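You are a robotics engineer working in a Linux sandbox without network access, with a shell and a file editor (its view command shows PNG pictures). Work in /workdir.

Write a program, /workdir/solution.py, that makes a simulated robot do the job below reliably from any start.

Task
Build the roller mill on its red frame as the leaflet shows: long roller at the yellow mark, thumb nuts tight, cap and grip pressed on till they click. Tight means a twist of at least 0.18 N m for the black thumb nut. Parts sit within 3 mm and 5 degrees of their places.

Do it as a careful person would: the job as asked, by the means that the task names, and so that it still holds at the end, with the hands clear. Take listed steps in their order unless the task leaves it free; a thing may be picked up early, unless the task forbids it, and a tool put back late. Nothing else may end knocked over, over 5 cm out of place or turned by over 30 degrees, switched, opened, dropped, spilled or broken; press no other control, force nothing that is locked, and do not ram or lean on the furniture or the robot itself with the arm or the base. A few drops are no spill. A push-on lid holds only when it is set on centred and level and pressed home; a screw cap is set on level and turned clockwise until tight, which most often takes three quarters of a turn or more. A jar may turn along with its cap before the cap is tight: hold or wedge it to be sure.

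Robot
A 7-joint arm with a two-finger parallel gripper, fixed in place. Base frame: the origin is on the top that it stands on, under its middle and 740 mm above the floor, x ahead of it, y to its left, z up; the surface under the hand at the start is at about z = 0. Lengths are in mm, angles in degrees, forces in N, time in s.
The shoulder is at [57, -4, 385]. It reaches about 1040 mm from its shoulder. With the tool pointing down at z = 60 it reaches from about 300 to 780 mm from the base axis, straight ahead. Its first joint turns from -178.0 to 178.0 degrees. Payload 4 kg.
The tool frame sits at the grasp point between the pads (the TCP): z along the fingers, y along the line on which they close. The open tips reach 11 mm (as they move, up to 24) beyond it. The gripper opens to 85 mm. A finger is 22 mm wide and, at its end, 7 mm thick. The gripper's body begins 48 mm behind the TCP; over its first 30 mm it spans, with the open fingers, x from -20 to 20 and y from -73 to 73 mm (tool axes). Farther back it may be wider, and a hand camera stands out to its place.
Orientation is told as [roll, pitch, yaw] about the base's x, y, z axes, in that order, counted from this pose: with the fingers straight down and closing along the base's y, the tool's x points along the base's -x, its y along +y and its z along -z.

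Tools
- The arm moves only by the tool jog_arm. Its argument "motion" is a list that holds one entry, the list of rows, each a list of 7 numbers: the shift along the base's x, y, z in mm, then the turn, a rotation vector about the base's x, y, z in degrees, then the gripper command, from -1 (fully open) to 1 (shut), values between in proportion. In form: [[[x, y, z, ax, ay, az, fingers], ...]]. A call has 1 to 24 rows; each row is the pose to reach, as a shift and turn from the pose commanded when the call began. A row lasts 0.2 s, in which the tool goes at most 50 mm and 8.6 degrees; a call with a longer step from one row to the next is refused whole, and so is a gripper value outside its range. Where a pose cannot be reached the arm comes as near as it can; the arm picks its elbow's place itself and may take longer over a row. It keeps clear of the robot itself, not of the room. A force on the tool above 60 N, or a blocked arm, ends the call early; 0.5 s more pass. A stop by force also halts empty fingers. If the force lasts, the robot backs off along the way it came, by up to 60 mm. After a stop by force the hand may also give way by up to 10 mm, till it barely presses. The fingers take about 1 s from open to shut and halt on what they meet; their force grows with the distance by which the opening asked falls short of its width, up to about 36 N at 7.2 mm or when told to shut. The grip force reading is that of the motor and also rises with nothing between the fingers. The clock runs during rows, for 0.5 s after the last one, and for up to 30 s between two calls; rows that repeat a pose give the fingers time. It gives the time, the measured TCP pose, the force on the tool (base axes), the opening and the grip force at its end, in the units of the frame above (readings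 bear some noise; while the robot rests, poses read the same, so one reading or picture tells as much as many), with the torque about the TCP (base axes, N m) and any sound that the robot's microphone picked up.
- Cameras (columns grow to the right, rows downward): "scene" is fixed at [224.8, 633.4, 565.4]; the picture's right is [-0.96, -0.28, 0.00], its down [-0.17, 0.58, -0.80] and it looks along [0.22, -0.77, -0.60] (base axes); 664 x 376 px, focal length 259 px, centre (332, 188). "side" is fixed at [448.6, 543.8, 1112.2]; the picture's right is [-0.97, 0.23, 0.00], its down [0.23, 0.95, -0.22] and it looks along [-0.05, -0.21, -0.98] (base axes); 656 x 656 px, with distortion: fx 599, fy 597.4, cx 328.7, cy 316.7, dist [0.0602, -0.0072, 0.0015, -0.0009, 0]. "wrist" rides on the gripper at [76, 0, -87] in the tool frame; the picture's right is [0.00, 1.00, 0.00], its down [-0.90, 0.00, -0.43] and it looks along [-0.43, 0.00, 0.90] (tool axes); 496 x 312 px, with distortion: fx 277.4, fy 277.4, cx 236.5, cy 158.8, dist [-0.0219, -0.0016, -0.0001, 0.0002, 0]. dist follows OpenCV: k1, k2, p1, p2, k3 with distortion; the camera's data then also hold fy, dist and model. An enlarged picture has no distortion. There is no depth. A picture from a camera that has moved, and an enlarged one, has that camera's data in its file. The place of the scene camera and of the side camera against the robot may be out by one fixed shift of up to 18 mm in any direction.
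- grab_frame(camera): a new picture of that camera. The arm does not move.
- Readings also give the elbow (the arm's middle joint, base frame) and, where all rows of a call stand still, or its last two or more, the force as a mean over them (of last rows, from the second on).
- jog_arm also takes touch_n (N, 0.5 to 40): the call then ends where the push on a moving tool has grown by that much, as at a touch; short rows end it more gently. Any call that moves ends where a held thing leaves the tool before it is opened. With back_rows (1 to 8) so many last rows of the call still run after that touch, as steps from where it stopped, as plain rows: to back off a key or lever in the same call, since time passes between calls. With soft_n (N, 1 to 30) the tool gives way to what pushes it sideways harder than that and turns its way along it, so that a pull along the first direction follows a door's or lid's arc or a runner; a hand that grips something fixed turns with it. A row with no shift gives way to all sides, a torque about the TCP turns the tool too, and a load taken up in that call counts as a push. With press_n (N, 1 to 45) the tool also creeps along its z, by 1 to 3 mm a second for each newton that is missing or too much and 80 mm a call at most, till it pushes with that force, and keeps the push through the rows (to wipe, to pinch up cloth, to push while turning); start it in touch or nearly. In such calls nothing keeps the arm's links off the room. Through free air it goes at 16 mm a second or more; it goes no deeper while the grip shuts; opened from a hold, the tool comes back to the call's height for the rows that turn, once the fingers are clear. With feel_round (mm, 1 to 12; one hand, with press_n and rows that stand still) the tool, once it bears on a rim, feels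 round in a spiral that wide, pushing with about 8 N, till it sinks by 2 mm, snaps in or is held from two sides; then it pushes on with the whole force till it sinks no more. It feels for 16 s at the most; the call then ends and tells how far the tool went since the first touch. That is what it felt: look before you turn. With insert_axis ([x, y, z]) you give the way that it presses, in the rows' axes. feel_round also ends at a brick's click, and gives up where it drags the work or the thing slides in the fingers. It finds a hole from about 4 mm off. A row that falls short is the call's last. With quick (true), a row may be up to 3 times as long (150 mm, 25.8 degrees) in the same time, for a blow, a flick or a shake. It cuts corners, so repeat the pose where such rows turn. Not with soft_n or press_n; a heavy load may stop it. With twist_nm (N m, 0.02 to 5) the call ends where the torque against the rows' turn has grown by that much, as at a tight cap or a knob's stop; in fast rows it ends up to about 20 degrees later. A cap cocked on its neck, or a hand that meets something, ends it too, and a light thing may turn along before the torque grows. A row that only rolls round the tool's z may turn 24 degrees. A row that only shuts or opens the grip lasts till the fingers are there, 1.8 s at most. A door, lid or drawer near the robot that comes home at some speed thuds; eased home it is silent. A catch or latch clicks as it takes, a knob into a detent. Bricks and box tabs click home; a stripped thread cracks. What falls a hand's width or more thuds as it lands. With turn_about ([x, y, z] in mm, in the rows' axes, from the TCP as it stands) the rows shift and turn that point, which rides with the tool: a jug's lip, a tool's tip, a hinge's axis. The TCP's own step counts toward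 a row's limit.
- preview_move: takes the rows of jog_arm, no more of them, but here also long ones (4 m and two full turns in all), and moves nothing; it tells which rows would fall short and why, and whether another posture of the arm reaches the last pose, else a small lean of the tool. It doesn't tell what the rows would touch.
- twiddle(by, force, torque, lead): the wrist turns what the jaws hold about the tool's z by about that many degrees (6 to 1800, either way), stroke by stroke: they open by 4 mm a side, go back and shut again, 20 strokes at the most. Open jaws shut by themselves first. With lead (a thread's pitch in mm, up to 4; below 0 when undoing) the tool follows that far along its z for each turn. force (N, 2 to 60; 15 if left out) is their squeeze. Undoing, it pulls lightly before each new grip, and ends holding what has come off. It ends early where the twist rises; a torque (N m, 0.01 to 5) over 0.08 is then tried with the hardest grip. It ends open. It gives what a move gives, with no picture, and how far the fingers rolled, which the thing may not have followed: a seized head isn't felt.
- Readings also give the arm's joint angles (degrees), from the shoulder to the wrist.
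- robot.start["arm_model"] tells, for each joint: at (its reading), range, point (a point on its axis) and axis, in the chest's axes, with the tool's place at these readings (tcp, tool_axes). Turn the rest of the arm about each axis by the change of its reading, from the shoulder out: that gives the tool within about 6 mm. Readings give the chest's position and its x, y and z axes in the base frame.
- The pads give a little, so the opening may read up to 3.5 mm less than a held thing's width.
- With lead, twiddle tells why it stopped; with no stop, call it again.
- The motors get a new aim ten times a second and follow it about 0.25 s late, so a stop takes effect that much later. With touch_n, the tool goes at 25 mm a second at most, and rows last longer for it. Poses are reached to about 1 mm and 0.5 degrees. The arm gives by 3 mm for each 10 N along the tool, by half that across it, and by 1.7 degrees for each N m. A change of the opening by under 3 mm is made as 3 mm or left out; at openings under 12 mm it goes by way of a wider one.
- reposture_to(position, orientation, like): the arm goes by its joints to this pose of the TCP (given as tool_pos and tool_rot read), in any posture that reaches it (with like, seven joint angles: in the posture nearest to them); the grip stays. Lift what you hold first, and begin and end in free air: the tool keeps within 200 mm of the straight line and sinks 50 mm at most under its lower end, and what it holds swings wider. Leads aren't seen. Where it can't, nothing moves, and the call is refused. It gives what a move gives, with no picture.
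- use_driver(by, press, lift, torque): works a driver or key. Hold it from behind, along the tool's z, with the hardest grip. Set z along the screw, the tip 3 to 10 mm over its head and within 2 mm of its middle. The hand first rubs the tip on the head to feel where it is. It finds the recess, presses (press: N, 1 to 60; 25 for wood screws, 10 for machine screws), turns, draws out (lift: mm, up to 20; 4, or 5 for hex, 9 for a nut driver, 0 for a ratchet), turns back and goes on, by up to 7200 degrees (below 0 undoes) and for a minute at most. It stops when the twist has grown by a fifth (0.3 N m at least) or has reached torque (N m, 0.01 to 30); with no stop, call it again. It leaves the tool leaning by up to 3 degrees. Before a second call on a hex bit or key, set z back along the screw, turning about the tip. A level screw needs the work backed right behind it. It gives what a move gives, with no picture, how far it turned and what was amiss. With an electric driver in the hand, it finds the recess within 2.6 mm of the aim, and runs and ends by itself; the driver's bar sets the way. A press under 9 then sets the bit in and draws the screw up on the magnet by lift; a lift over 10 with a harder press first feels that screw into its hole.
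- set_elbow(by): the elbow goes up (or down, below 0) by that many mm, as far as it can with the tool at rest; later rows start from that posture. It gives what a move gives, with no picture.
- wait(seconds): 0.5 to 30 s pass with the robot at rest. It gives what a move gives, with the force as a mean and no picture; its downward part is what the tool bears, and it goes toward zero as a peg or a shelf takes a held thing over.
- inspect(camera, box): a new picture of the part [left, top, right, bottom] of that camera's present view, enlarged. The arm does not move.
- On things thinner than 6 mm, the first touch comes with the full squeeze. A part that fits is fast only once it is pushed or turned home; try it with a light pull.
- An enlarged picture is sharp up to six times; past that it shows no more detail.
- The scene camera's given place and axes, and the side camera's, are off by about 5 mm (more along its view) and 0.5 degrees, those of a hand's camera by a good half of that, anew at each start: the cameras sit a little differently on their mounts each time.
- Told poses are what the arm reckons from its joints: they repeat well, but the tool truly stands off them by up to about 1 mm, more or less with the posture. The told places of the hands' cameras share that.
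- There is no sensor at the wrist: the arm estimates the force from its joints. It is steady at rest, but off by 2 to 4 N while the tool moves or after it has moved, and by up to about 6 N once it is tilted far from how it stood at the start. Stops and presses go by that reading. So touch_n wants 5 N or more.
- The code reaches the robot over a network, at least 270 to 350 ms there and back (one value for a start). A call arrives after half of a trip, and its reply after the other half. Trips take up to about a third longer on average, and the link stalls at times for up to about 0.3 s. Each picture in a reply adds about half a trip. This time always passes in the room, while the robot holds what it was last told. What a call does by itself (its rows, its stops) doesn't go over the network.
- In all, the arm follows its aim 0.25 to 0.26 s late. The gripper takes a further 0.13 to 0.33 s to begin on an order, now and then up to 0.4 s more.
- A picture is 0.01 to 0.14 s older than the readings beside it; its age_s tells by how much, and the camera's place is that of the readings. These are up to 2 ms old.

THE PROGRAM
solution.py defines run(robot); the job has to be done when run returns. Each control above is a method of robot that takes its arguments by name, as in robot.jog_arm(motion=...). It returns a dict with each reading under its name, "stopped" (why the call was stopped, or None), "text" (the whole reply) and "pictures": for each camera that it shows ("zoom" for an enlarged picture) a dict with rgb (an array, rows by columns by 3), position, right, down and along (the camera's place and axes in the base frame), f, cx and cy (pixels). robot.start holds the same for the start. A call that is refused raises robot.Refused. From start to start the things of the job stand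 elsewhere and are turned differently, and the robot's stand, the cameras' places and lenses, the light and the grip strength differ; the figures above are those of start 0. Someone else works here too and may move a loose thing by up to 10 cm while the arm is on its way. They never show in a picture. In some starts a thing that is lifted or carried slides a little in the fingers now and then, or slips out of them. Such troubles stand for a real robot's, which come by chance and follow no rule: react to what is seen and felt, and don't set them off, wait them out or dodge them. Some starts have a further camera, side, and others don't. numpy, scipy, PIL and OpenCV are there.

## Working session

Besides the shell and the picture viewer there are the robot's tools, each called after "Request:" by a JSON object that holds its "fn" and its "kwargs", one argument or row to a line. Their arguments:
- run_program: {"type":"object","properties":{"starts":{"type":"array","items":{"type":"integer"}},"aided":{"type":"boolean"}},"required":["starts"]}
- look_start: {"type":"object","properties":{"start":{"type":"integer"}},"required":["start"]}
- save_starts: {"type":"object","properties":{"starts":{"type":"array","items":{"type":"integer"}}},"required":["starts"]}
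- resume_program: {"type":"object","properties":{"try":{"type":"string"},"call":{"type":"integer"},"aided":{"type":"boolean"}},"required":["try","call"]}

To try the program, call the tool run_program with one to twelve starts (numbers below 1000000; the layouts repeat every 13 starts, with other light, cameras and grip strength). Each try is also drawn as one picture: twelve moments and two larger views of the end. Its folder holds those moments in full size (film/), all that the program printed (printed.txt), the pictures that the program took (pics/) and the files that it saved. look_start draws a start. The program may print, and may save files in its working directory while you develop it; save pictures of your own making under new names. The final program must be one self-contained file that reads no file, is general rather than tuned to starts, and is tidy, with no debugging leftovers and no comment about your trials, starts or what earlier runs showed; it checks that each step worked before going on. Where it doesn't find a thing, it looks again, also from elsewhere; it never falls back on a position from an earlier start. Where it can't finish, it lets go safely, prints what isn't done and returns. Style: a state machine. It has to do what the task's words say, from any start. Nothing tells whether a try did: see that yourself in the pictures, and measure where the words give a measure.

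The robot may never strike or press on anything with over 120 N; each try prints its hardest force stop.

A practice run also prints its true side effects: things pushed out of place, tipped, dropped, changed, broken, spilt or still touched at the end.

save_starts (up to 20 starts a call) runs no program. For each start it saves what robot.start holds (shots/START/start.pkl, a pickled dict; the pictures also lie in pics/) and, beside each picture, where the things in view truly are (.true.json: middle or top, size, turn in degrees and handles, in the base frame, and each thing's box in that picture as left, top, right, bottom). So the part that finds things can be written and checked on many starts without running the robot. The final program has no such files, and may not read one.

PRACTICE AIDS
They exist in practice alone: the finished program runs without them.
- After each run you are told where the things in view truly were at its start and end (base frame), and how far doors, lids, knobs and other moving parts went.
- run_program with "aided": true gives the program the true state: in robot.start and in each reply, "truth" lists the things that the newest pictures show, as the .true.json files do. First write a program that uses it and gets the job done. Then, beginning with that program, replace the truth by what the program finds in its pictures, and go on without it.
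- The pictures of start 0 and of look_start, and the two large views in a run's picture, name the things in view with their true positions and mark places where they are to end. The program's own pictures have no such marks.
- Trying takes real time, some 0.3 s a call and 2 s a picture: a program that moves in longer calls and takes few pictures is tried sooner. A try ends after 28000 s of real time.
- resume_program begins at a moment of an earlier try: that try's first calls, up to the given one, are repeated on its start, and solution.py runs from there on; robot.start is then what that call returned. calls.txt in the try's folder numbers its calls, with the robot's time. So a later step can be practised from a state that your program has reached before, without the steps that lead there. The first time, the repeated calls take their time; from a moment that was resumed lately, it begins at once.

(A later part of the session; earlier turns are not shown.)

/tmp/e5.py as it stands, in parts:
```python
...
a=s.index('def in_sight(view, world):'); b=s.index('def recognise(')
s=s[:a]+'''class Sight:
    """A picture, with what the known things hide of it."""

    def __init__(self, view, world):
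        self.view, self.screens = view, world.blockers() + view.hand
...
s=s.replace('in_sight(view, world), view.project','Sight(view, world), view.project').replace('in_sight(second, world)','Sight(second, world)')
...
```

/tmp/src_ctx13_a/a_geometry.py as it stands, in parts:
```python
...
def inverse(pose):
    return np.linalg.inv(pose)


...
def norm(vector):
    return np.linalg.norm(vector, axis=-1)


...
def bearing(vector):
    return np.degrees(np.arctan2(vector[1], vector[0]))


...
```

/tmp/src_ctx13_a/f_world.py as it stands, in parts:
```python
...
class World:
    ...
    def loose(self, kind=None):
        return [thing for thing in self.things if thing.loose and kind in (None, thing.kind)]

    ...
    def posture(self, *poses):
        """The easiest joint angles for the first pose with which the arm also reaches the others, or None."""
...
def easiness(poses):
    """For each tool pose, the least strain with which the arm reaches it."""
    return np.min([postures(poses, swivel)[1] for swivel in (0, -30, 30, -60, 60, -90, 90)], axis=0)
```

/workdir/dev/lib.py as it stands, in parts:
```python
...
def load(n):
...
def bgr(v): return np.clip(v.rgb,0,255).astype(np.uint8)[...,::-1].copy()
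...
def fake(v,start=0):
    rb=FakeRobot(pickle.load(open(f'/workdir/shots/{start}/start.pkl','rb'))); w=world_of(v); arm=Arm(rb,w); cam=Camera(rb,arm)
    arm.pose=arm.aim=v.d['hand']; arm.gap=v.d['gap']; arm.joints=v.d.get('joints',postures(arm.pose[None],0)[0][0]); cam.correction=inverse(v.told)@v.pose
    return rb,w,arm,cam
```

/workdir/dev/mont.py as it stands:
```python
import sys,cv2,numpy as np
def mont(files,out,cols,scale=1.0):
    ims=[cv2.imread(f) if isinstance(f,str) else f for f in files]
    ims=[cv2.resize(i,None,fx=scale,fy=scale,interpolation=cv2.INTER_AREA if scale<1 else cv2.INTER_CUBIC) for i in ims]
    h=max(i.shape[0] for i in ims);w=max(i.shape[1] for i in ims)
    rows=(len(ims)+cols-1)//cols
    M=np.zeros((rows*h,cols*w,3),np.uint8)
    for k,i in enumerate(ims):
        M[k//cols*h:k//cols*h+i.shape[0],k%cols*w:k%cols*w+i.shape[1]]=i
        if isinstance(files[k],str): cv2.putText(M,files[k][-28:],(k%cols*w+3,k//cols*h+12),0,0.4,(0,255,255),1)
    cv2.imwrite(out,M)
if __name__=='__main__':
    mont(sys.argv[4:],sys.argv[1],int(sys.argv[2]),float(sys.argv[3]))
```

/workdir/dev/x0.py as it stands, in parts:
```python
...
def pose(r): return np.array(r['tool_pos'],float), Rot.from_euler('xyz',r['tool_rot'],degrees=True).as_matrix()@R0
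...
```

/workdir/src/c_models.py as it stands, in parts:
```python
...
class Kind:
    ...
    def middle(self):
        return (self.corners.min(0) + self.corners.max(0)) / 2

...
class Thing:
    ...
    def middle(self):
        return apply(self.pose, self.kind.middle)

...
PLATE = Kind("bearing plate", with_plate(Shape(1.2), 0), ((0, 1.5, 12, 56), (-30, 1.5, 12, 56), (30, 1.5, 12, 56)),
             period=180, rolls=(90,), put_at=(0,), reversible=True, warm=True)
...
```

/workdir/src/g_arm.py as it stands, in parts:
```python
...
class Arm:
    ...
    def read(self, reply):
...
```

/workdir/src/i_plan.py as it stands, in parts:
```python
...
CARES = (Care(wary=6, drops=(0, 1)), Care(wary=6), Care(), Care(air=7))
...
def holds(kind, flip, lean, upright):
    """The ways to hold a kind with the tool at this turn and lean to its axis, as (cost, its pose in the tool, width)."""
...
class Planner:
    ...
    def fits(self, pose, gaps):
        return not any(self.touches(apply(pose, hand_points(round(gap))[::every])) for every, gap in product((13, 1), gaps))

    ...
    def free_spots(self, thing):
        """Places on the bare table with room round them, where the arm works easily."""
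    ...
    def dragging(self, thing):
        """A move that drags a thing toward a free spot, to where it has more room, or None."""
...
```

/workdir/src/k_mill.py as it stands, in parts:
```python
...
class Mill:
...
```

Request:
{"fn": "run_program", "kwargs": {
  "starts": [95,96,97,98,99,100,101,102,103,104,105,106]
}}

```text
start 95: the program ran to its end; ended at 2029 s after 810 calls; force stops 0; side effects: none; picture: runs/045_start95/film.png
truly, at the start (base frame, mm): bronze bush middle [354.0, 487.0, 9.0], turned -174.0 degrees; bronze bush middle [503.0, 184.0, 9.0], turned 57.0 degrees; long drive roller middle [665.0, 167.0, 69.0], turned 113.0 degrees; roller washer middle [653.0, 375.0, 39.0], turned -178.0 degrees; spacer tube middle [708.0, 377.0, 65.0], turned -178.0 degrees; cheek panel middle [712.0, 262.0, 65.0], turned -178.0 degrees; roller gear middle [1.0, 286.0, 10.0], turned -157.0 degrees; bronze bush middle [506.0, 452.0, 9.0], turned -130.0 degrees; bronze bush middle [417.0, 126.0, 9.0], turned -139.0 degrees; short idler roller middle [568.0, 132.0, 60.0], turned 22.0 degrees; roller washer middle [655.0, 320.0, 39.0], turned -178.0 degrees; spacer tube middle [710.0, 322.0, 65.0], turned -178.0 degrees; cheek panel middle [662.0, 260.0, 65.0], turned -178.0 degrees; roller gear middle [173.0, 353.0, 10.0], turned 4.0 degrees; bearing plate middle [177.0, 119.0, 6.0], turned -178.0 degrees; crank arm middle [54.0, 429.0, 18.0], turned 97.0 degrees
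truly, at the end (base frame, mm): bronze bush middle [356.0, 270.0, 115.0], turned 175.0 degrees; bronze bush middle [323.0, 270.0, 29.0], turned 25.0 degrees; long drive roller middle [356.0, 270.0, 93.0], turned -177.0 degrees; roller washer middle [323.0, 270.0, 101.0], turned 168.0 degrees; spacer tube middle [274.0, 270.0, 67.0], turned 118.0 degrees; cheek panel middle [299.0, 270.0, 67.0], turned 180.0 degrees; roller gear middle [323.0, 269.0, 134.0], turned 85.0 degrees; bronze bush middle [322.0, 269.0, 115.0], turned -161.0 degrees; bronze bush middle [356.0, 270.0, 29.0], turned 126.0 degrees; short idler roller middle [323.0, 269.0, 84.0], turned 17.0 degrees; roller washer middle [356.0, 271.0, 101.0], turned -162.0 degrees; spacer tube middle [406.0, 270.0, 67.0], turned 179.0 degrees; cheek panel middle [382.0, 270.0, 67.0], turned 180.0 degrees; roller gear middle [356.0, 271.0, 134.0], turned -64.0 degrees; bearing plate middle [339.0, 270.0, 110.0], turned 180.0 degrees; crank arm middle [373.0, 301.0, 161.0], turned 62.0 degrees
bearing plate: the part would not go in
upper bush on the short roller: the bush is no longer there
The mill is built.

start 96: the program ran to its end; ended at 3533 s after 1559 calls; force stops 0; side effects: mm nut b on the floor; picture: runs/045_start96/film.png
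truly, at the start (base frame, mm): bronze bush middle [420.0, -195.0, 9.0], turned -96.0 degrees; bronze bush middle [692.0, 12.0, 9.0], turned 80.0 degrees; long drive roller middle [560.0, -313.0, 69.0], turned 61.0 degrees; roller washer middle [744.0, -205.0, 39.0], turned 136.0 degrees; spacer tube middle [783.0, -244.0, 65.0], turned 136.0 degrees; cheek panel middle [702.0, -326.0, 65.0], turned 136.0 degrees; roller gear middle [330.0, -85.0, 10.0], turned -54.0 degrees; bronze bush middle [812.0, -151.0, 9.0], turned 49.0 degrees; bronze bush middle [523.0, -4.0, 9.0], turned -65.0 degrees; short idler roller middle [478.0, -250.0, 60.0], turned 36.0 degrees; roller washer middle [705.0, -245.0, 39.0], turned 136.0 degrees; spacer tube middle [744.0, -283.0, 65.0], turned 136.0 degrees; cheek panel middle [667.0, -291.0, 65.0], turned 136.0 degrees; roller gear middle [304.0, 246.0, 10.0], turned 103.0 degrees; bearing plate middle [218.0, 152.0, 6.0], turned 163.0 degrees; crank arm middle [258.0, 292.0, 18.0], turned 44.0 degrees
truly, at the end (base frame, mm): bronze bush middle [419.0, -38.0, 115.0], turned -6.0 degrees; bronze bush middle [419.0, -38.0, 29.0], turned 50.0 degrees; long drive roller middle [442.0, -61.0, 93.0], turned 103.0 degrees; roller washer middle [419.0, -38.0, 101.0], turned 140.0 degrees; spacer tube middle [385.0, -3.0, 67.0], turned 74.0 degrees; cheek panel middle [402.0, -20.0, 67.0], turned 135.0 degrees; roller gear middle [330.0, -85.0, 10.0], turned -54.0 degrees; bronze bush middle [442.0, -61.0, 115.0], turned -25.0 degrees; bronze bush middle [443.0, -62.0, 29.0], turned -123.0 degrees; short idler roller middle [419.0, -38.0, 84.0], turned 65.0 degrees; roller washer middle [443.0, -61.0, 101.0], turned 118.0 degrees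; spacer tube middle [478.0, -97.0, 67.0], turned 94.0 degrees; cheek panel middle [461.0, -79.0, 67.0], turned 135.0 degrees; roller gear middle [304.0, 246.0, 10.0], turned 103.0 degrees; bearing plate middle [431.0, -49.0, 110.0], turned 134.0 degrees; crank arm middle [258.0, 292.0, 18.0], turned 44.0 degrees
bush at the other side: the part slipped out of the fingers
cheek panel at the marked side: the cheek panel at the marked side does not sit in its place
thumb nut at the marked side: the part slipped out of the fingers
thumb nut at the other side: there is no thumb nut that the hand can take
thumb nut at the other side: there is no thumb nut that the hand can take
thumb nut at the other side: there is no thumb nut that the hand can take
thumb nut at the other side: there is no thumb nut that the hand can take
Not done: thumb nut at the other side, gear on the long roller, gear on the short roller, crank, grip, cap

start 97: the program ran to its end; ended at 2337 s after 929 calls; force stops 0; side effects: none; picture: runs/045_start97/film.png
truly, at the start (base frame, mm): bronze bush middle [514.0, 427.0, 10.0], turned 12.0 degrees; bronze bush middle [519.0, 322.0, 9.0], turned 130.0 degrees; long drive roller middle [621.0, 95.0, 69.0], turned -161.0 degrees; roller washer middle [729.0, 309.0, 39.0], turned 165.0 degrees; spacer tube middle [782.0, 294.0, 65.0], turned 165.0 degrees; cheek panel middle [752.0, 183.0, 65.0], turned 165.0 degrees; roller gear middle [479.0, 384.0, 10.0], turned 106.0 degrees; bronze bush middle [688.0, 110.0, 9.0], turned 96.0 degrees; bronze bush middle [489.0, 133.0, 9.0], turned -124.0 degrees; short idler roller middle [588.0, 91.0, 16.0], turned -11.0 degrees; roller washer middle [715.0, 256.0, 39.0], turned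 165.0 degrees; spacer tube middle [768.0, 241.0, 65.0], turned 165.0 degrees; cheek panel middle [704.0, 197.0, 65.0], turned 165.0 degrees; roller gear middle [251.0, 291.0, 10.0], turned 96.0 degrees; bearing plate middle [183.0, 128.0, 6.0], turned -6.0 degrees; crank arm middle [85.0, 272.0, 18.0], turned 65.0 degrees
truly, at the end (base frame, mm): bronze bush middle [373.0, 221.0, 115.0], turned -105.0 degrees; bronze bush middle [373.0, 220.0, 29.0], turned 116.0 degrees; long drive roller middle [407.0, 219.0, 93.0], turned -177.0 degrees; roller washer middle [373.0, 220.0, 101.0], turned 142.0 degrees; spacer tube middle [324.0, 220.0, 67.0], turned 119.0 degrees; cheek panel middle [349.0, 220.0, 67.0], turned 180.0 degrees; roller gear middle [373.0, 220.0, 134.0], turned 74.0 degrees; bronze bush middle [407.0, 220.0, 115.0], turned 103.0 degrees; bronze bush middle [406.0, 220.0, 29.0], turned -82.0 degrees; short idler roller middle [373.0, 220.0, 84.0], turned 18.0 degrees; roller washer middle [407.0, 219.0, 101.0], turned 153.0 degrees; spacer tube middle [456.0, 221.0, 67.0], turned 129.0 degrees; cheek panel middle [432.0, 220.0, 67.0], turned 180.0 degrees; roller gear middle [407.0, 219.0, 134.0], turned -1.0 degrees; bearing plate middle [390.0, 220.0, 110.0], turned 0.0 degrees; crank arm middle [424.0, 249.0, 161.0], turned 61.0 degrees
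washer on the short roller: the part slipped out of the fingers
The mill is built.

start 98: the program ran to its end; ended at 1715 s after 686 calls; force stops 0; side effects: none; picture: runs/045_start98/film.png
truly, at the start (base frame, mm): bronze bush middle [365.0, 373.0, 9.0], turned 88.0 degrees; bronze bush middle [536.0, 294.0, 9.0], turned 145.0 degrees; long drive roller middle [656.0, 167.0, 69.0], turned 33.0 degrees; roller washer middle [696.0, 374.0, 39.0], turned 176.0 degrees; spacer tube middle [751.0, 370.0, 65.0], turned 176.0 degrees; cheek panel middle [743.0, 255.0, 65.0], turned 176.0 degrees; roller gear middle [161.0, 403.0, 10.0], turned -103.0 degrees; bronze bush middle [751.0, 176.0, 9.0], turned 20.0 degrees; bronze bush middle [774.0, 460.0, 9.0], turned -94.0 degrees; short idler roller middle [577.0, 166.0, 60.0], turned 13.0 degrees; roller washer middle [692.0, 319.0, 39.0], turned 176.0 degrees; spacer tube middle [747.0, 315.0, 65.0], turned 176.0 degrees; cheek panel middle [693.0, 259.0, 65.0], turned 176.0 degrees; roller gear middle [-61.0, 326.0, 10.0], turned -62.0 degrees; bearing plate middle [90.0, 301.0, 6.0], turned -170.0 degrees; crank arm middle [408.0, 425.0, 18.0], turned 70.0 degrees
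truly, at the end (base frame, mm): bronze bush middle [373.0, 270.0, 29.0], turned 20.0 degrees; bronze bush middle [530.0, 249.0, 9.0], turned 164.0 degrees; long drive roller middle [528.0, 267.0, 22.0], turned 0.0 degrees; roller washer middle [697.0, 374.0, 39.0], turned 176.0 degrees; spacer tube middle [752.0, 370.0, 65.0], turned 176.0 degrees; cheek panel middle [349.0, 270.0, 67.0], turned 0.0 degrees; roller gear middle [161.0, 403.0, 10.0], turned -103.0 degrees; bronze bush middle [407.0, 270.0, 29.0], turned 35.0 degrees; bronze bush middle [757.0, 418.0, 9.0], turned 86.0 degrees; short idler roller middle [586.0, 154.0, 16.0], turned 95.0 degrees; roller washer middle [693.0, 319.0, 39.0], turned 176.0 degrees; spacer tube middle [748.0, 315.0, 65.0], turned 176.0 degrees; cheek panel middle [432.0, 270.0, 67.0], turned 180.0 degrees; roller gear middle [-61.0, 326.0, 10.0], turned -62.0 degrees; bearing plate middle [90.0, 301.0, 6.0], turned -170.0 degrees; crank arm middle [408.0, 425.0, 18.0], turned 70.0 degrees
bush at the other side: the part slipped out of the fingers
long roller: the part slipped out of the fingers
long roller: the short roller is no longer there
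long roller: the part slipped out of the fingers
long roller: the hand was stopped on its way
long roller: the hand was stopped on its way
long roller: the hand was stopped on its way
long roller: the hand was stopped on its way
long roller: the hand was stopped on its way
long roller: the hand was stopped on its way
long roller: the hand was stopped on its way
long roller: the hand was stopped on its way
Not done: long roller, short roller, washer on the long roller, washer on the short roller, spacer tube at the marked side, spacer tube at the other side, bearing plate, upper bush on the long roller, upper bush on the short roller, thumb nut at the marked side, thumb nut at the other side, gear on the long roller, gear on the short roller, crank, grip, cap

start 99: the program ran to its end; ended at 1920 s after 772 calls; force stops 0; side effects: none; picture: runs/045_start99/film.png
truly, at the start (base frame, mm): bronze bush middle [330.0, 303.0, 9.0], turned -8.0 degrees; bronze bush middle [424.0, 333.0, 9.0], turned -113.0 degrees; long drive roller middle [618.0, 95.0, 69.0], turned -173.0 degrees; roller washer middle [669.0, 299.0, 39.0], turned -178.0 degrees; spacer tube middle [724.0, 301.0, 65.0], turned -178.0 degrees; cheek panel middle [728.0, 186.0, 65.0], turned -178.0 degrees; roller gear middle [468.0, 109.0, 10.0], turned 57.0 degrees; bronze bush middle [796.0, 338.0, 9.0], turned 12.0 degrees; bronze bush middle [640.0, 381.0, 9.0], turned 89.0 degrees; short idler roller middle [553.0, 90.0, 60.0], turned 94.0 degrees; roller washer middle [671.0, 244.0, 39.0], turned -178.0 degrees; spacer tube middle [726.0, 246.0, 65.0], turned -178.0 degrees; cheek panel middle [678.0, 185.0, 65.0], turned -178.0 degrees; roller gear middle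 [187.0, 291.0, 10.0], turned 146.0 degrees; bearing plate middle [-72.0, 307.0, 6.0], turned 1.0 degrees; crank arm middle [278.0, 88.0, 18.0], turned -64.0 degrees
truly, at the end (base frame, mm): bronze bush middle [357.0, 220.0, 29.0], turned -89.0 degrees; bronze bush middle [323.0, 220.0, 29.0], turned 8.0 degrees; long drive roller middle [357.0, 220.0, 93.0], turned -119.0 degrees; roller washer middle [323.0, 220.0, 101.0], turned -170.0 degrees; spacer tube middle [274.0, 220.0, 67.0], turned 144.0 degrees; cheek panel middle [299.0, 220.0, 67.0], turned 180.0 degrees; roller gear middle [357.0, 220.0, 134.0], turned 58.0 degrees; bronze bush middle [323.0, 220.0, 115.0], turned -60.0 degrees; bronze bush middle [357.0, 220.0, 115.0], turned 84.0 degrees; short idler roller middle [323.0, 220.0, 84.0], turned 99.0 degrees; roller washer middle [357.0, 220.0, 101.0], turned -164.0 degrees; spacer tube middle [406.0, 220.0, 67.0], turned -157.0 degrees; cheek panel middle [382.0, 220.0, 67.0], turned -180.0 degrees; roller gear middle [323.0, 220.0, 134.0], turned 47.0 degrees; bearing plate middle [339.0, 220.0, 110.0], turned 180.0 degrees; crank arm middle [374.0, 249.0, 161.0], turned 61.0 degrees
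The mill is built.

start 100: the program ran to its end; ended at 2050 s after 810 calls; force stops 0; side effects: none; picture: runs/045_start100/film.png
truly, at the start (base frame, mm): bronze bush middle [469.0, 25.0, 9.0], turned -119.0 degrees; bronze bush middle [602.0, 24.0, 9.0], turned 139.0 degrees; long drive roller middle [559.0, -35.0, 69.0], turned 7.0 degrees; roller washer middle [736.0, 259.0, 39.0], turned 179.0 degrees; spacer tube middle [791.0, 258.0, 65.0], turned 179.0 degrees; cheek panel middle [790.0, 143.0, 65.0], turned 179.0 degrees; roller gear middle [381.0, 294.0, 10.0], turned 136.0 degrees; bronze bush middle [457.0, 231.0, 9.0], turned -175.0 degrees; bronze bush middle [392.0, 25.0, 9.0], turned -110.0 degrees; short idler roller middle [519.0, 33.0, 16.0], turned -179.0 degrees; roller washer middle [736.0, 204.0, 39.0], turned 179.0 degrees; spacer tube middle [791.0, 203.0, 65.0], turned 179.0 degrees; cheek panel middle [740.0, 144.0, 65.0], turned 179.0 degrees; roller gear middle [192.0, 241.0, 10.0], turned -110.0 degrees; bearing plate middle [230.0, -14.0, 6.0], turned -176.0 degrees; crank arm middle [150.0, 132.0, 18.0], turned -135.0 degrees
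truly, at the end (base frame, mm): bronze bush middle [373.0, 120.0, 29.0], turned -178.0 degrees; bronze bush middle [373.0, 120.0, 115.0], turned -177.0 degrees; long drive roller middle [407.0, 119.0, 93.0], turned 58.0 degrees; roller washer middle [373.0, 121.0, 101.0], turned 177.0 degrees; spacer tube middle [324.0, 120.0, 67.0], turned -30.0 degrees; cheek panel middle [349.0, 120.0, 67.0], turned 0.0 degrees; roller gear middle [407.0, 120.0, 134.0], turned 175.0 degrees; bronze bush middle [407.0, 120.0, 115.0], turned -162.0 degrees; bronze bush middle [407.0, 119.0, 29.0], turned 140.0 degrees; short idler roller middle [373.0, 120.0, 84.0], turned -168.0 degrees; roller washer middle [407.0, 120.0, 101.0], turned -168.0 degrees; spacer tube middle [456.0, 120.0, 67.0], turned 151.0 degrees; cheek panel middle [431.0, 120.0, 67.0], turned 180.0 degrees; roller gear middle [373.0, 120.0, 134.0], turned -160.0 degrees; bearing plate middle [390.0, 120.0, 110.0], turned -180.0 degrees; crank arm middle [425.0, 149.0, 161.0], turned 58.0 degrees
The mill is built.

start 101: the program ran to its end; ended at 1894 s after 759 calls; force stops 0; side effects: none; picture: runs/045_start101/film.png
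truly, at the start (base frame, mm): bronze bush middle [618.0, 422.0, 9.0], turned -87.0 degrees; bronze bush middle [520.0, 278.0, 9.0], turned -110.0 degrees; long drive roller middle [561.0, 136.0, 69.0], turned -65.0 degrees; roller washer middle [714.0, 333.0, 39.0], turned 171.0 degrees; spacer tube middle [768.0, 324.0, 65.0], turned 171.0 degrees; cheek panel middle [750.0, 210.0, 65.0], turned 171.0 degrees; roller gear middle [304.0, 343.0, 10.0], turned 22.0 degrees; bronze bush middle [508.0, 82.0, 9.0], turned 90.0 degrees; bronze bush middle [627.0, 85.0, 9.0], turned -97.0 degrees; short idler roller middle [497.0, 191.0, 74.0], turned 167.0 degrees; roller washer middle [705.0, 278.0, 39.0], turned 171.0 degrees; spacer tube middle [759.0, 270.0, 65.0], turned 171.0 degrees; cheek panel middle [700.0, 218.0, 65.0], turned 171.0 degrees; roller gear middle [235.0, 112.0, 10.0], turned 150.0 degrees; bearing plate middle [386.0, 97.0, 6.0], turned 178.0 degrees; crank arm middle [169.0, 206.0, 18.0], turned -156.0 degrees
truly, at the end (base frame, mm): bronze bush middle [372.0, 220.0, 115.0], turned -68.0 degrees; bronze bush middle [407.0, 220.0, 29.0], turned -137.0 degrees; long drive roller middle [407.0, 220.0, 93.0], turned -60.0 degrees; roller washer middle [373.0, 220.0, 101.0], turned 161.0 degrees; spacer tube middle [324.0, 220.0, 67.0], turned -49.0 degrees; cheek panel middle [349.0, 220.0, 67.0], turned 180.0 degrees; roller gear middle [407.0, 220.0, 134.0], turned -3.0 degrees; bronze bush middle [373.0, 220.0, 29.0], turned 74.0 degrees; bronze bush middle [407.0, 220.0, 115.0], turned -51.0 degrees; short idler roller middle [373.0, 220.0, 84.0], turned -169.0 degrees; roller washer middle [406.0, 220.0, 101.0], turned 135.0 degrees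; spacer tube middle [456.0, 220.0, 67.0], turned 134.0 degrees; cheek panel middle [432.0, 220.0, 67.0], turned 180.0 degrees; roller gear middle [372.0, 220.0, 134.0], turned -164.0 degrees; bearing plate middle [390.0, 220.0, 110.0], turned -180.0 degrees; crank arm middle [424.0, 249.0, 161.0], turned 60.0 degrees
grip: the grip is no longer there
The mill is built.

start 102: the program ran to its end; ended at 1761 s after 762 calls; force stops 0; side effects: none; picture: runs/045_start102/film.png
truly, at the start (base frame, mm): bronze bush middle [327.0, 362.0, 9.0], turned 122.0 degrees; bronze bush middle [385.0, 357.0, 9.0], turned 94.0 degrees; long drive roller middle [725.0, 117.0, 69.0], turned 34.0 degrees; roller washer middle [715.0, 322.0, 39.0], turned 180.0 degrees; spacer tube middle [770.0, 322.0, 65.0], turned 180.0 degrees; cheek panel middle [770.0, 207.0, 65.0], turned 180.0 degrees; roller gear middle [393.0, 106.0, 10.0], turned -42.0 degrees; bronze bush middle [513.0, 148.0, 9.0], turned -172.0 degrees; bronze bush middle [610.0, 409.0, 9.0], turned 26.0 degrees; short idler roller middle [643.0, 121.0, 60.0], turned -158.0 degrees; roller washer middle [715.0, 267.0, 39.0], turned 180.0 degrees; spacer tube middle [770.0, 267.0, 65.0], turned 180.0 degrees; cheek panel middle [720.0, 207.0, 65.0], turned 180.0 degrees; roller gear middle [219.0, 308.0, 10.0], turned 3.0 degrees; bearing plate middle [238.0, 127.0, 6.0], turned 112.0 degrees; crank arm middle [-21.0, 377.0, 18.0], turned -69.0 degrees
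truly, at the end (base frame, mm): bronze bush middle [327.0, 362.0, 9.0], turned 122.0 degrees; bronze bush middle [373.0, 220.0, 29.0], turned 33.0 degrees; long drive roller middle [407.0, 220.0, 93.0], turned 34.0 degrees; roller washer middle [374.0, 220.0, 101.0], turned -172.0 degrees; spacer tube middle [324.0, 220.0, 67.0], turned -142.0 degrees; cheek panel middle [348.0, 220.0, 67.0], turned 0.0 degrees; roller gear middle [393.0, 106.0, 10.0], turned -42.0 degrees; bronze bush middle [407.0, 220.0, 29.0], turned 173.0 degrees; bronze bush middle [610.0, 409.0, 9.0], turned 26.0 degrees; short idler roller middle [373.0, 220.0, 84.0], turned -157.0 degrees; roller washer middle [408.0, 220.0, 101.0], turned -176.0 degrees; spacer tube middle [456.0, 220.0, 67.0], turned 166.0 degrees; cheek panel middle [432.0, 220.0, 67.0], turned 180.0 degrees; roller gear middle [473.0, 369.0, 10.0], turned -30.0 degrees; bearing plate middle [190.0, 190.0, 6.0], turned 113.0 degrees; crank arm middle [-21.0, 377.0, 18.0], turned -69.0 degrees
spacer tube at the other side: the part would not go in
spacer tube at the other side: the part would not go in
bearing plate: the bearing plate is no longer there
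Not done: bearing plate, upper bush on the long roller, upper bush on the short roller, thumb nut at the marked side, thumb nut at the other side, gear on the long roller, gear on the short roller, crank, grip, cap

start 103: the program ran to its end; ended at 1871 s after 740 calls; force stops 0; side effects: none; picture: runs/045_start103/film.png
truly, at the start (base frame, mm): bronze bush middle [418.0, 303.0, 9.0], turned 62.0 degrees; bronze bush middle [374.0, 366.0, 9.0], turned 160.0 degrees; long drive roller middle [689.0, 133.0, 69.0], turned -107.0 degrees; roller washer middle [666.0, 347.0, 39.0], turned -169.0 degrees; spacer tube middle [720.0, 357.0, 65.0], turned -169.0 degrees; cheek panel middle [741.0, 244.0, 65.0], turned -169.0 degrees; roller gear middle [373.0, 111.0, 10.0], turned 36.0 degrees; bronze bush middle [817.0, 339.0, 9.0], turned 62.0 degrees; bronze bush middle [330.0, 337.0, 9.0], turned 7.0 degrees; short idler roller middle [614.0, 161.0, 60.0], turned 98.0 degrees; roller washer middle [676.0, 293.0, 39.0], turned -169.0 degrees; spacer tube middle [730.0, 303.0, 65.0], turned -169.0 degrees; cheek panel middle [692.0, 235.0, 65.0], turned -169.0 degrees; roller gear middle [255.0, 299.0, 10.0], turned -72.0 degrees; bearing plate middle [194.0, 168.0, 6.0], turned 143.0 degrees; crank arm middle [224.0, 390.0, 18.0], turned -26.0 degrees
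truly, at the end (base frame, mm): bronze bush middle [407.0, 220.0, 29.0], turned 21.0 degrees; bronze bush middle [407.0, 220.0, 115.0], turned 165.0 degrees; long drive roller middle [407.0, 220.0, 93.0], turned -117.0 degrees; roller washer middle [373.0, 221.0, 101.0], turned -175.0 degrees; spacer tube middle [324.0, 220.0, 67.0], turned 136.0 degrees; cheek panel middle [349.0, 220.0, 67.0], turned -180.0 degrees; roller gear middle [407.0, 220.0, 134.0], turned 57.0 degrees; bronze bush middle [372.0, 220.0, 115.0], turned -3.0 degrees; bronze bush middle [373.0, 220.0, 29.0], turned 22.0 degrees; short idler roller middle [373.0, 221.0, 84.0], turned 109.0 degrees; roller washer middle [407.0, 220.0, 101.0], turned -177.0 degrees; spacer tube middle [456.0, 220.0, 67.0], turned 150.0 degrees; cheek panel middle [432.0, 220.0, 67.0], turned -180.0 degrees; roller gear middle [373.0, 221.0, 134.0], turned -15.0 degrees; bearing plate middle [390.0, 220.0, 110.0], turned 180.0 degrees; crank arm middle [424.0, 250.0, 161.0], turned 61.0 degrees
The mill is built.

start 104: the program ran to its end; ended at 2490 s after 969 calls; force stops 0; side effects: none; picture: runs/045_start104/film.png
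truly, at the start (base frame, mm): bronze bush middle [414.0, 332.0, 9.0], turned 148.0 degrees; bronze bush middle [415.0, 63.0, 9.0], turned -7.0 degrees; long drive roller middle [679.0, 78.0, 69.0], turned 147.0 degrees; roller washer middle [647.0, 317.0, 39.0], turned -177.0 degrees; spacer tube middle [702.0, 319.0, 65.0], turned -177.0 degrees; cheek panel middle [707.0, 205.0, 65.0], turned -177.0 degrees; roller gear middle [-14.0, 263.0, 10.0], turned -135.0 degrees; bronze bush middle [472.0, 323.0, 9.0], turned -22.0 degrees; bronze bush middle [269.0, 394.0, 9.0], turned 139.0 degrees; short idler roller middle [579.0, 137.0, 60.0], turned 40.0 degrees; roller washer middle [649.0, 262.0, 39.0], turned -177.0 degrees; spacer tube middle [704.0, 265.0, 65.0], turned -177.0 degrees; cheek panel middle [657.0, 202.0, 65.0], turned -177.0 degrees; roller gear middle [150.0, 95.0, 10.0], turned 156.0 degrees; bearing plate middle [300.0, 48.0, 6.0], turned 174.0 degrees; crank arm middle [-126.0, 186.0, 18.0], turned -152.0 degrees
truly, at the end (base frame, mm): bronze bush middle [357.0, 170.0, 29.0], turned 102.0 degrees; bronze bush middle [323.0, 170.0, 115.0], turned -150.0 degrees; long drive roller middle [357.0, 170.0, 93.0], turned 122.0 degrees; roller washer middle [323.0, 169.0, 101.0], turned -143.0 degrees; spacer tube middle [274.0, 170.0, 67.0], turned 150.0 degrees; cheek panel middle [299.0, 170.0, 67.0], turned 180.0 degrees; roller gear middle [357.0, 170.0, 134.0], turned -179.0 degrees; bronze bush middle [323.0, 170.0, 29.0], turned 94.0 degrees; bronze bush middle [356.0, 170.0, 115.0], turned 170.0 degrees; short idler roller middle [323.0, 170.0, 84.0], turned 98.0 degrees; roller washer middle [356.0, 170.0, 101.0], turned 152.0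 degrees; spacer tube middle [406.0, 170.0, 67.0], turned -166.0 degrees; cheek panel middle [382.0, 170.0, 67.0], turned -180.0 degrees; roller gear middle [323.0, 170.0, 134.0], turned 164.0 degrees; bearing plate middle [340.0, 171.0, 110.0], turned -180.0 degrees; crank arm middle [373.0, 200.0, 161.0], turned 61.0 degrees
gear on the long roller: the part slipped out of the fingers
The mill is built.

start 105: the program ran to its end; ended at 2021 s after 808 calls; force stops 0; side effects: none; picture: runs/045_start105/film.png
truly, at the start (base frame, mm): bronze bush middle [644.0, 418.0, 9.0], turned -129.0 degrees; bronze bush middle [641.0, 83.0, 9.0], turned 56.0 degrees; long drive roller middle [735.0, 135.0, 69.0], turned 125.0 degrees; roller washer middle [683.0, 337.0, 39.0], turned 178.0 degrees; spacer tube middle [738.0, 335.0, 65.0], turned 178.0 degrees; cheek panel middle [733.0, 220.0, 65.0], turned 178.0 degrees; roller gear middle [415.0, 386.0, 10.0], turned 25.0 degrees; bronze bush middle [383.0, 103.0, 9.0], turned -61.0 degrees; bronze bush middle [483.0, 129.0, 9.0], turned -26.0 degrees; short idler roller middle [595.0, 133.0, 60.0], turned 35.0 degrees; roller washer middle [680.0, 282.0, 39.0], turned 178.0 degrees; spacer tube middle [735.0, 280.0, 65.0], turned 178.0 degrees; cheek panel middle [683.0, 222.0, 65.0], turned 178.0 degrees; roller gear middle [63.0, 306.0, 10.0], turned -3.0 degrees; bearing plate middle [249.0, 103.0, 6.0], turned 164.0 degrees; crank arm middle [175.0, 251.0, 18.0], turned -61.0 degrees
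truly, at the end (base frame, mm): bronze bush middle [373.0, 220.0, 115.0], turned -81.0 degrees; bronze bush middle [407.0, 219.0, 115.0], turned 67.0 degrees; long drive roller middle [407.0, 219.0, 93.0], turned -180.0 degrees; roller washer middle [373.0, 220.0, 101.0], turned -169.0 degrees; spacer tube middle [324.0, 220.0, 67.0], turned 117.0 degrees; cheek panel middle [348.0, 220.0, 67.0], turned 0.0 degrees; roller gear middle [407.0, 219.0, 134.0], turned -2.0 degrees; bronze bush middle [373.0, 220.0, 29.0], turned 143.0 degrees; bronze bush middle [407.0, 220.0, 29.0], turned 24.0 degrees; short idler roller middle [373.0, 220.0, 84.0], turned 71.0 degrees; roller washer middle [406.0, 219.0, 101.0], turned -155.0 degrees; spacer tube middle [455.0, 220.0, 67.0], turned 137.0 degrees; cheek panel middle [432.0, 220.0, 67.0], turned -180.0 degrees; roller gear middle [373.0, 220.0, 134.0], turned -104.0 degrees; bearing plate middle [390.0, 220.0, 110.0], turned 180.0 degrees; crank arm middle [424.0, 248.0, 161.0], turned 60.0 degrees
bush at the other side: the part slipped out of the fingers
crank: the part slipped out of the fingers
The mill is built.

start 106: the program ran to its end; ended at 1957 s after 785 calls; force stops 0; side effects: none; picture: runs/045_start106/film.png
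truly, at the start (base frame, mm): bronze bush middle [448.0, 82.0, 9.0], turned -46.0 degrees; bronze bush middle [817.0, 356.0, 9.0], turned -24.0 degrees; long drive roller middle [562.0, 153.0, 69.0], turned 168.0 degrees; roller washer middle [697.0, 260.0, 39.0], turned -159.0 degrees; spacer tube middle [749.0, 280.0, 65.0], turned -159.0 degrees; cheek panel middle [790.0, 172.0, 65.0], turned -159.0 degrees; roller gear middle [257.0, 354.0, 10.0], turned -113.0 degrees; bronze bush middle [387.0, 432.0, 9.0], turned 41.0 degrees; bronze bush middle [476.0, 316.0, 9.0], turned 138.0 degrees; short idler roller middle [481.0, 144.0, 60.0], turned 103.0 degrees; roller washer middle [717.0, 208.0, 39.0], turned -159.0 degrees; spacer tube middle [769.0, 228.0, 65.0], turned -159.0 degrees; cheek panel middle [744.0, 154.0, 65.0], turned -159.0 degrees; roller gear middle [365.0, 49.0, 10.0], turned -31.0 degrees; bearing plate middle [191.0, 107.0, 6.0], turned -163.0 degrees; crank arm middle [-31.0, 285.0, 18.0], turned -90.0 degrees
truly, at the end (base frame, mm): bronze bush middle [373.0, 220.0, 29.0], turned -124.0 degrees; bronze bush middle [373.0, 220.0, 115.0], turned -101.0 degrees; long drive roller middle [407.0, 219.0, 93.0], turned 180.0 degrees; roller washer middle [407.0, 219.0, 101.0], turned -150.0 degrees; spacer tube middle [456.0, 220.0, 67.0], turned 167.0 degrees; cheek panel middle [348.0, 220.0, 67.0], turned 0.0 degrees; roller gear middle [373.0, 220.0, 134.0], turned 104.0 degrees; bronze bush middle [407.0, 219.0, 115.0], turned 17.0 degrees; bronze bush middle [407.0, 219.0, 29.0], turned 101.0 degrees; short idler roller middle [373.0, 220.0, 84.0], turned 104.0 degrees; roller washer middle [373.0, 220.0, 101.0], turned -151.0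 degrees; spacer tube middle [324.0, 220.0, 67.0], turned 150.0 degrees; cheek panel middle [432.0, 220.0, 67.0], turned 180.0 degrees; roller gear middle [407.0, 219.0, 134.0], turned -62.0 degrees; bearing plate middle [390.0, 220.0, 110.0], turned 180.0 degrees; crank arm middle [424.0, 249.0, 161.0], turned 60.0 degrees
cheek panel at the marked side: the cheek panel at the marked side does not sit in its place
The mill is built.
```

```bash
cd /workdir; grep -v "  read \|settle\|travel\|upended\|STATE \(PLAN\|TAKE\|FIND\|REC\)" runs/045_start102/log.txt | awk '/plan bearing plate/{f=1} f' | cut -c1-165 | head -44
```

```text
[1007]   plan bearing plate [237.95 126.65   5.93] tilt 0.0 lean 15.0 direct Care(wary=6, room=0.8, air=18.0, drops=(0, 1))
[1014]   refit 134 bearing plate match 0.19 by [1.48 0.2  0.  ] [-0.   -0.    1.26]
[1014] TROUBLE the bearing plate is no longer there 
[1027]   identify 136 [171.3  144.68  10.  ] [('bearing plate', 0, 0.86), ('bearing plate', 0, 0.86), ('bearing plate', 90, 0.0)]
[1027] found bearing plate [173.39 138.9    6.01] 0.0 0.86 
[1032]   mill 137 match 0.73 off home [ 0.01  0.51 -0.49] -0.07
[1032] STATE CHECK bearing plate
[1033]   check 138 cheek panel match 0.68 by [ 0.01 -0.14 -0.05] [ 0.06 -0.18 -0.52]
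[1034]   check 139 cheek panel match 0.68 by [-0.1   0.1  -0.15] [-0.02  0.12  0.26]
[1034]   check 140 long roller match 0.66 by [-0.19 -0.01  0.44] [ 0.12 -0.02 -0.  ]
[1035]   check 141 short roller match 0.65 by [-0.13  0.03  0.27] [ 0.01 -0.14 -0.  ]
[1039]   plan bearing plate [173.39 138.9    6.01] tilt 0.0 lean 20.0 direct Care(wary=0.0, room=0.8, air=7, drops=(0, 1, 2.5, 4))
[1039] STATE DRAG bearing plate
[1075]   identify 143 [173.56 188.16  10.  ] [('bearing plate', 0, 0.93), ('bearing plate', 0, 0.93), ('bearing plate', 90, 0.0)]
[1075] found bearing plate [172.72 186.61   6.01] 0.0 0.93 
[1078]   mill 144 match 0.78 off home [ 0.29  0.32 -0.03] -0.02
[1078] STATE CHECK bearing plate
[1079]   check 145 cheek panel match 0.72 by [-0.09 -0.01 -0.48] [-0.1  0.1 -0.2]
[1080]   check 146 cheek panel match 0.87 by [-0.06 -0.05 -0.46] [ 0.13 -0.15 -0.04]
[1080]   check 147 long roller match 0.61 by [ 0.09 -0.03  0.1 ] [-0.09 -0.07 -0.  ]
[1081]   check 148 short roller match 0.73 by [ 0.   -0.06 -0.01] [-0.18 -0.18 -0.  ]
[1085]   plan gear [218.8  308.68   9.84] tilt 0.0 lean 7.5 stage Care(wary=6, room=0.8, air=18.0, drops=(0, 1, 2.5, 4))
[1092]   refit 149 gear match 0.74 by [ 0.24 -0.02 -0.01] [-0.   0.   0.1]
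[1100]   load 150 gear match 0.71 by [ 0.1  -0.04  0.1 ] [ 0.12 -0.3   0.24] gap 19.6 F 0.4
[1100] STATE PUT_DOWN bearing plate
[1106]   load 151 gear match 0.68 by [-0.01 -0.01 -0.  ] [ 0.04 -0.1   0.01] gap 19.6 F 1.3
[1117]   plan bearing plate [172.72 186.61   6.01] tilt 0.0 lean 20.0 direct Care(wary=0.0, room=0.8, air=7, drops=(0, 1, 2.5, 4))
[1117] STATE DRAG bearing plate
[1154]   identify 153 [178.96 209.18  10.  ] [('bearing plate', 0, 0.88), ('bearing plate', 0, 0.88), ('bearing plate', 90, 0.01)]
[1154] found bearing plate [179.07 209.39   5.86] 0.0 0.88 
[1159]   mill 154 match 0.8 off home [ 0.2   0.11 -0.04] 0.02
[1159] STATE CHECK bearing plate
[1160]   check 155 cheek panel match 0.77 by [ 0.04  0.37 -0.26] [0.01 0.03 0.15]
[1161]   check 156 cheek panel match 0.9 by [-0.22 -0.   -0.34] [0.37 0.05 0.48]
[1162]   check 157 long roller match 0.7 by [0.02 0.31 0.01] [-0.14 -0.02 -0.  ]
[1164]   check 158 short roller match 0.76 by [-0.07  0.39 -0.08] [-0.19 -0.11  0.  ]
[1170]   plan bearing plate [179.07 209.39   5.86] tilt 0.0 lean 20.0 direct Care(wary=0.0, room=0.8, air=7, drops=(0, 1, 2.5, 4))
[1170] STATE DRAG bearing plate
[1206]   identify 160 [186.86 196.16  10.  ] [('bearing plate', 0, 0.84), ('bearing plate', 0, 0.84), ('bearing plate', 90, 0.25)]
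[1206] found bearing plate [191.25 189.53   5.87] 0.0 0.84 
[1209]   mill 161 match 0.72 off home [ 0.18  0.15 -0.48] -0.03
[1209] STATE CHECK bearing plate
[1210]   check 162 cheek panel match 0.7 by [-0.2  -0.31 -0.02] [ 0.11 -0.26  0.39]
[1211]   check 163 cheek panel match 0.67 by [-0.13  0.01  0.  ] [0.01 0.47 0.19]
```

```bash
cd /workdir; export OMP_NUM_THREADS=1; grep "plan bearing\|found bearing" runs/045_start102/log.txt | tail -16 | cut -c1-70 | tr '\n' ' '; cat > /tmp/p5.py <<'E'
exec(open('dev/lib.py').read())
V=load('45_102')
for i in (139,148):
    v=V[i]; rb,w,arm,cam=fake(v,11); w.unknown_below=0
    th=w.loose(PLATE)[0]; print(th.middle,bearing(th.pose[:3,0]))
    print([(t.kind.name,t.middle.round()[:2].tolist()) for t in w.things if norm(t.middle-th.middle)<200 and t.loose])
    pl=Planner(w); pl.taken=(th,); pl.care=CARES[-1]
    print('spots',np.round(pl.free_spots(th)).tolist())
    mill=Mill(w,cam,None); st=[s for s in mill.steps if s.kind is PLATE][0]
    for lean in (0,15,30,45,60,-15,-30,-45,-60):
        out=[]
        for flip in (0,180):
            hs=holds(PLATE,flip,lean,True)
            P=np.array([th.pose@inverse(h) for _,h,_ in hs[:60:3]])
            out.append((int(np.isfinite(easiness(P)).sum()),sum(pl.fits(p,(64,56)) for p in P),sum(w.posture(p) is not None for p in P)))
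        print(lean,out)
    m=pl.dragging(th); print(m.reach.pose[:3,3],(m.way_out-m.reach.pose)[:3,3])
cv2.imwrite('view/a.png',np.hstack([bgr(V[142]),bgr(V[159])]))
E
python /tmp/p5.py
```

```text
[1206] found bearing plate [191.25 189.53   5.87] 0.0 0.84  [1217]   plan bearing plate [191.25 189.53   5.87] tilt 0.0 lean 20.0  [1242] found bearing plate [178.64 209.61   5.99] 0.0 0.92  [1253]   plan bearing plate [178.64 209.61   5.99] tilt 0.0 lean 20.0  [1281] found bearing plate [190.99 189.52   5.86] 0.0 0.85  [1294]   plan bearing plate [190.99 189.52   5.86] tilt 0.0 lean 20.0  [1325] found bearing plate [178.81 210.29   5.87] 0.0 0.88  [1339]   plan bearing plate [178.81 210.29   5.87] tilt 0.0 lean 20.0  [1371] found bearing plate [189.77 191.86   5.92] 0.0 0.81  [1383]   plan bearing plate [189.77 191.86   5.92] tilt 0.0 lean 20.0  [1413] found bearing plate [179.75 212.62   5.86] 0.0 0.91  [1428]   plan bearing plate [179.75 212.62   5.86] tilt 0.0 lean 20.0  [1458] found bearing plate [185.69 189.84   5.84] 0.0 0.84  [1479]   plan bearing plate [185.69 189.84   5.84] tilt 0.0 lean 20.0  [1524] found bearing plate [178.35 210.99   5.91] 0.0 0.89  [1552]   plan bearing plate [178.35 210.99   5.91] tilt 0.0 lean 20.0  [173.39 138.9    6.01] 113.29794873883517
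[('gear', [219.0, 309.0]), ('bearing plate', [173.0, 139.0])]
spots []
0 [(0, 0, 0), (0, 0, 0)]
15 [(0, 0, 0), (2, 0, 2)]
30 [(0, 0, 0), (20, 0, 20)]
45 [(18, 0, 0), (20, 0, 20)]
60 [(20, 0, 0), (20, 0, 20)]
-15 [(2, 0, 2), (0, 0, 0)]
-30 [(20, 0, 20), (0, 0, 0)]
-45 [(20, 0, 20), (16, 0, 0)]
-60 [(20, 0, 20), (20, 0, 0)]
[172.92 138.43  38.38] [ 0. 50.  0.]
[172.72 186.61   6.01] 113.53949267434513
[('gear', [219.0, 309.0]), ('grip', [110.0, 346.0]), ('thumb nut', [303.0, 310.0]), ('thumb nut', [47.0, 314.0]), ('cap', [265.0, 350.0]), ('bearing plate', [173.0, 187.0])]
spots []
0 [(0, 0, 0), (0, 0, 0)]
15 [(0, 0, 0), (20, 0, 20)]
30 [(0, 0, 0), (20, 0, 20)]
45 [(14, 0, 2), (20, 0, 20)]
60 [(20, 0, 0), (20, 0, 20)]
-15 [(20, 0, 20), (0, 0, 0)]
-30 [(20, 0, 20), (0, 0, 0)]
-45 [(20, 0, 20), (11, 0, 2)]
-60 [(20, 0, 20), (20, 0, 0)]
[169.88 184.53  38.38] [ 17.68 -17.68   0.  ]
```

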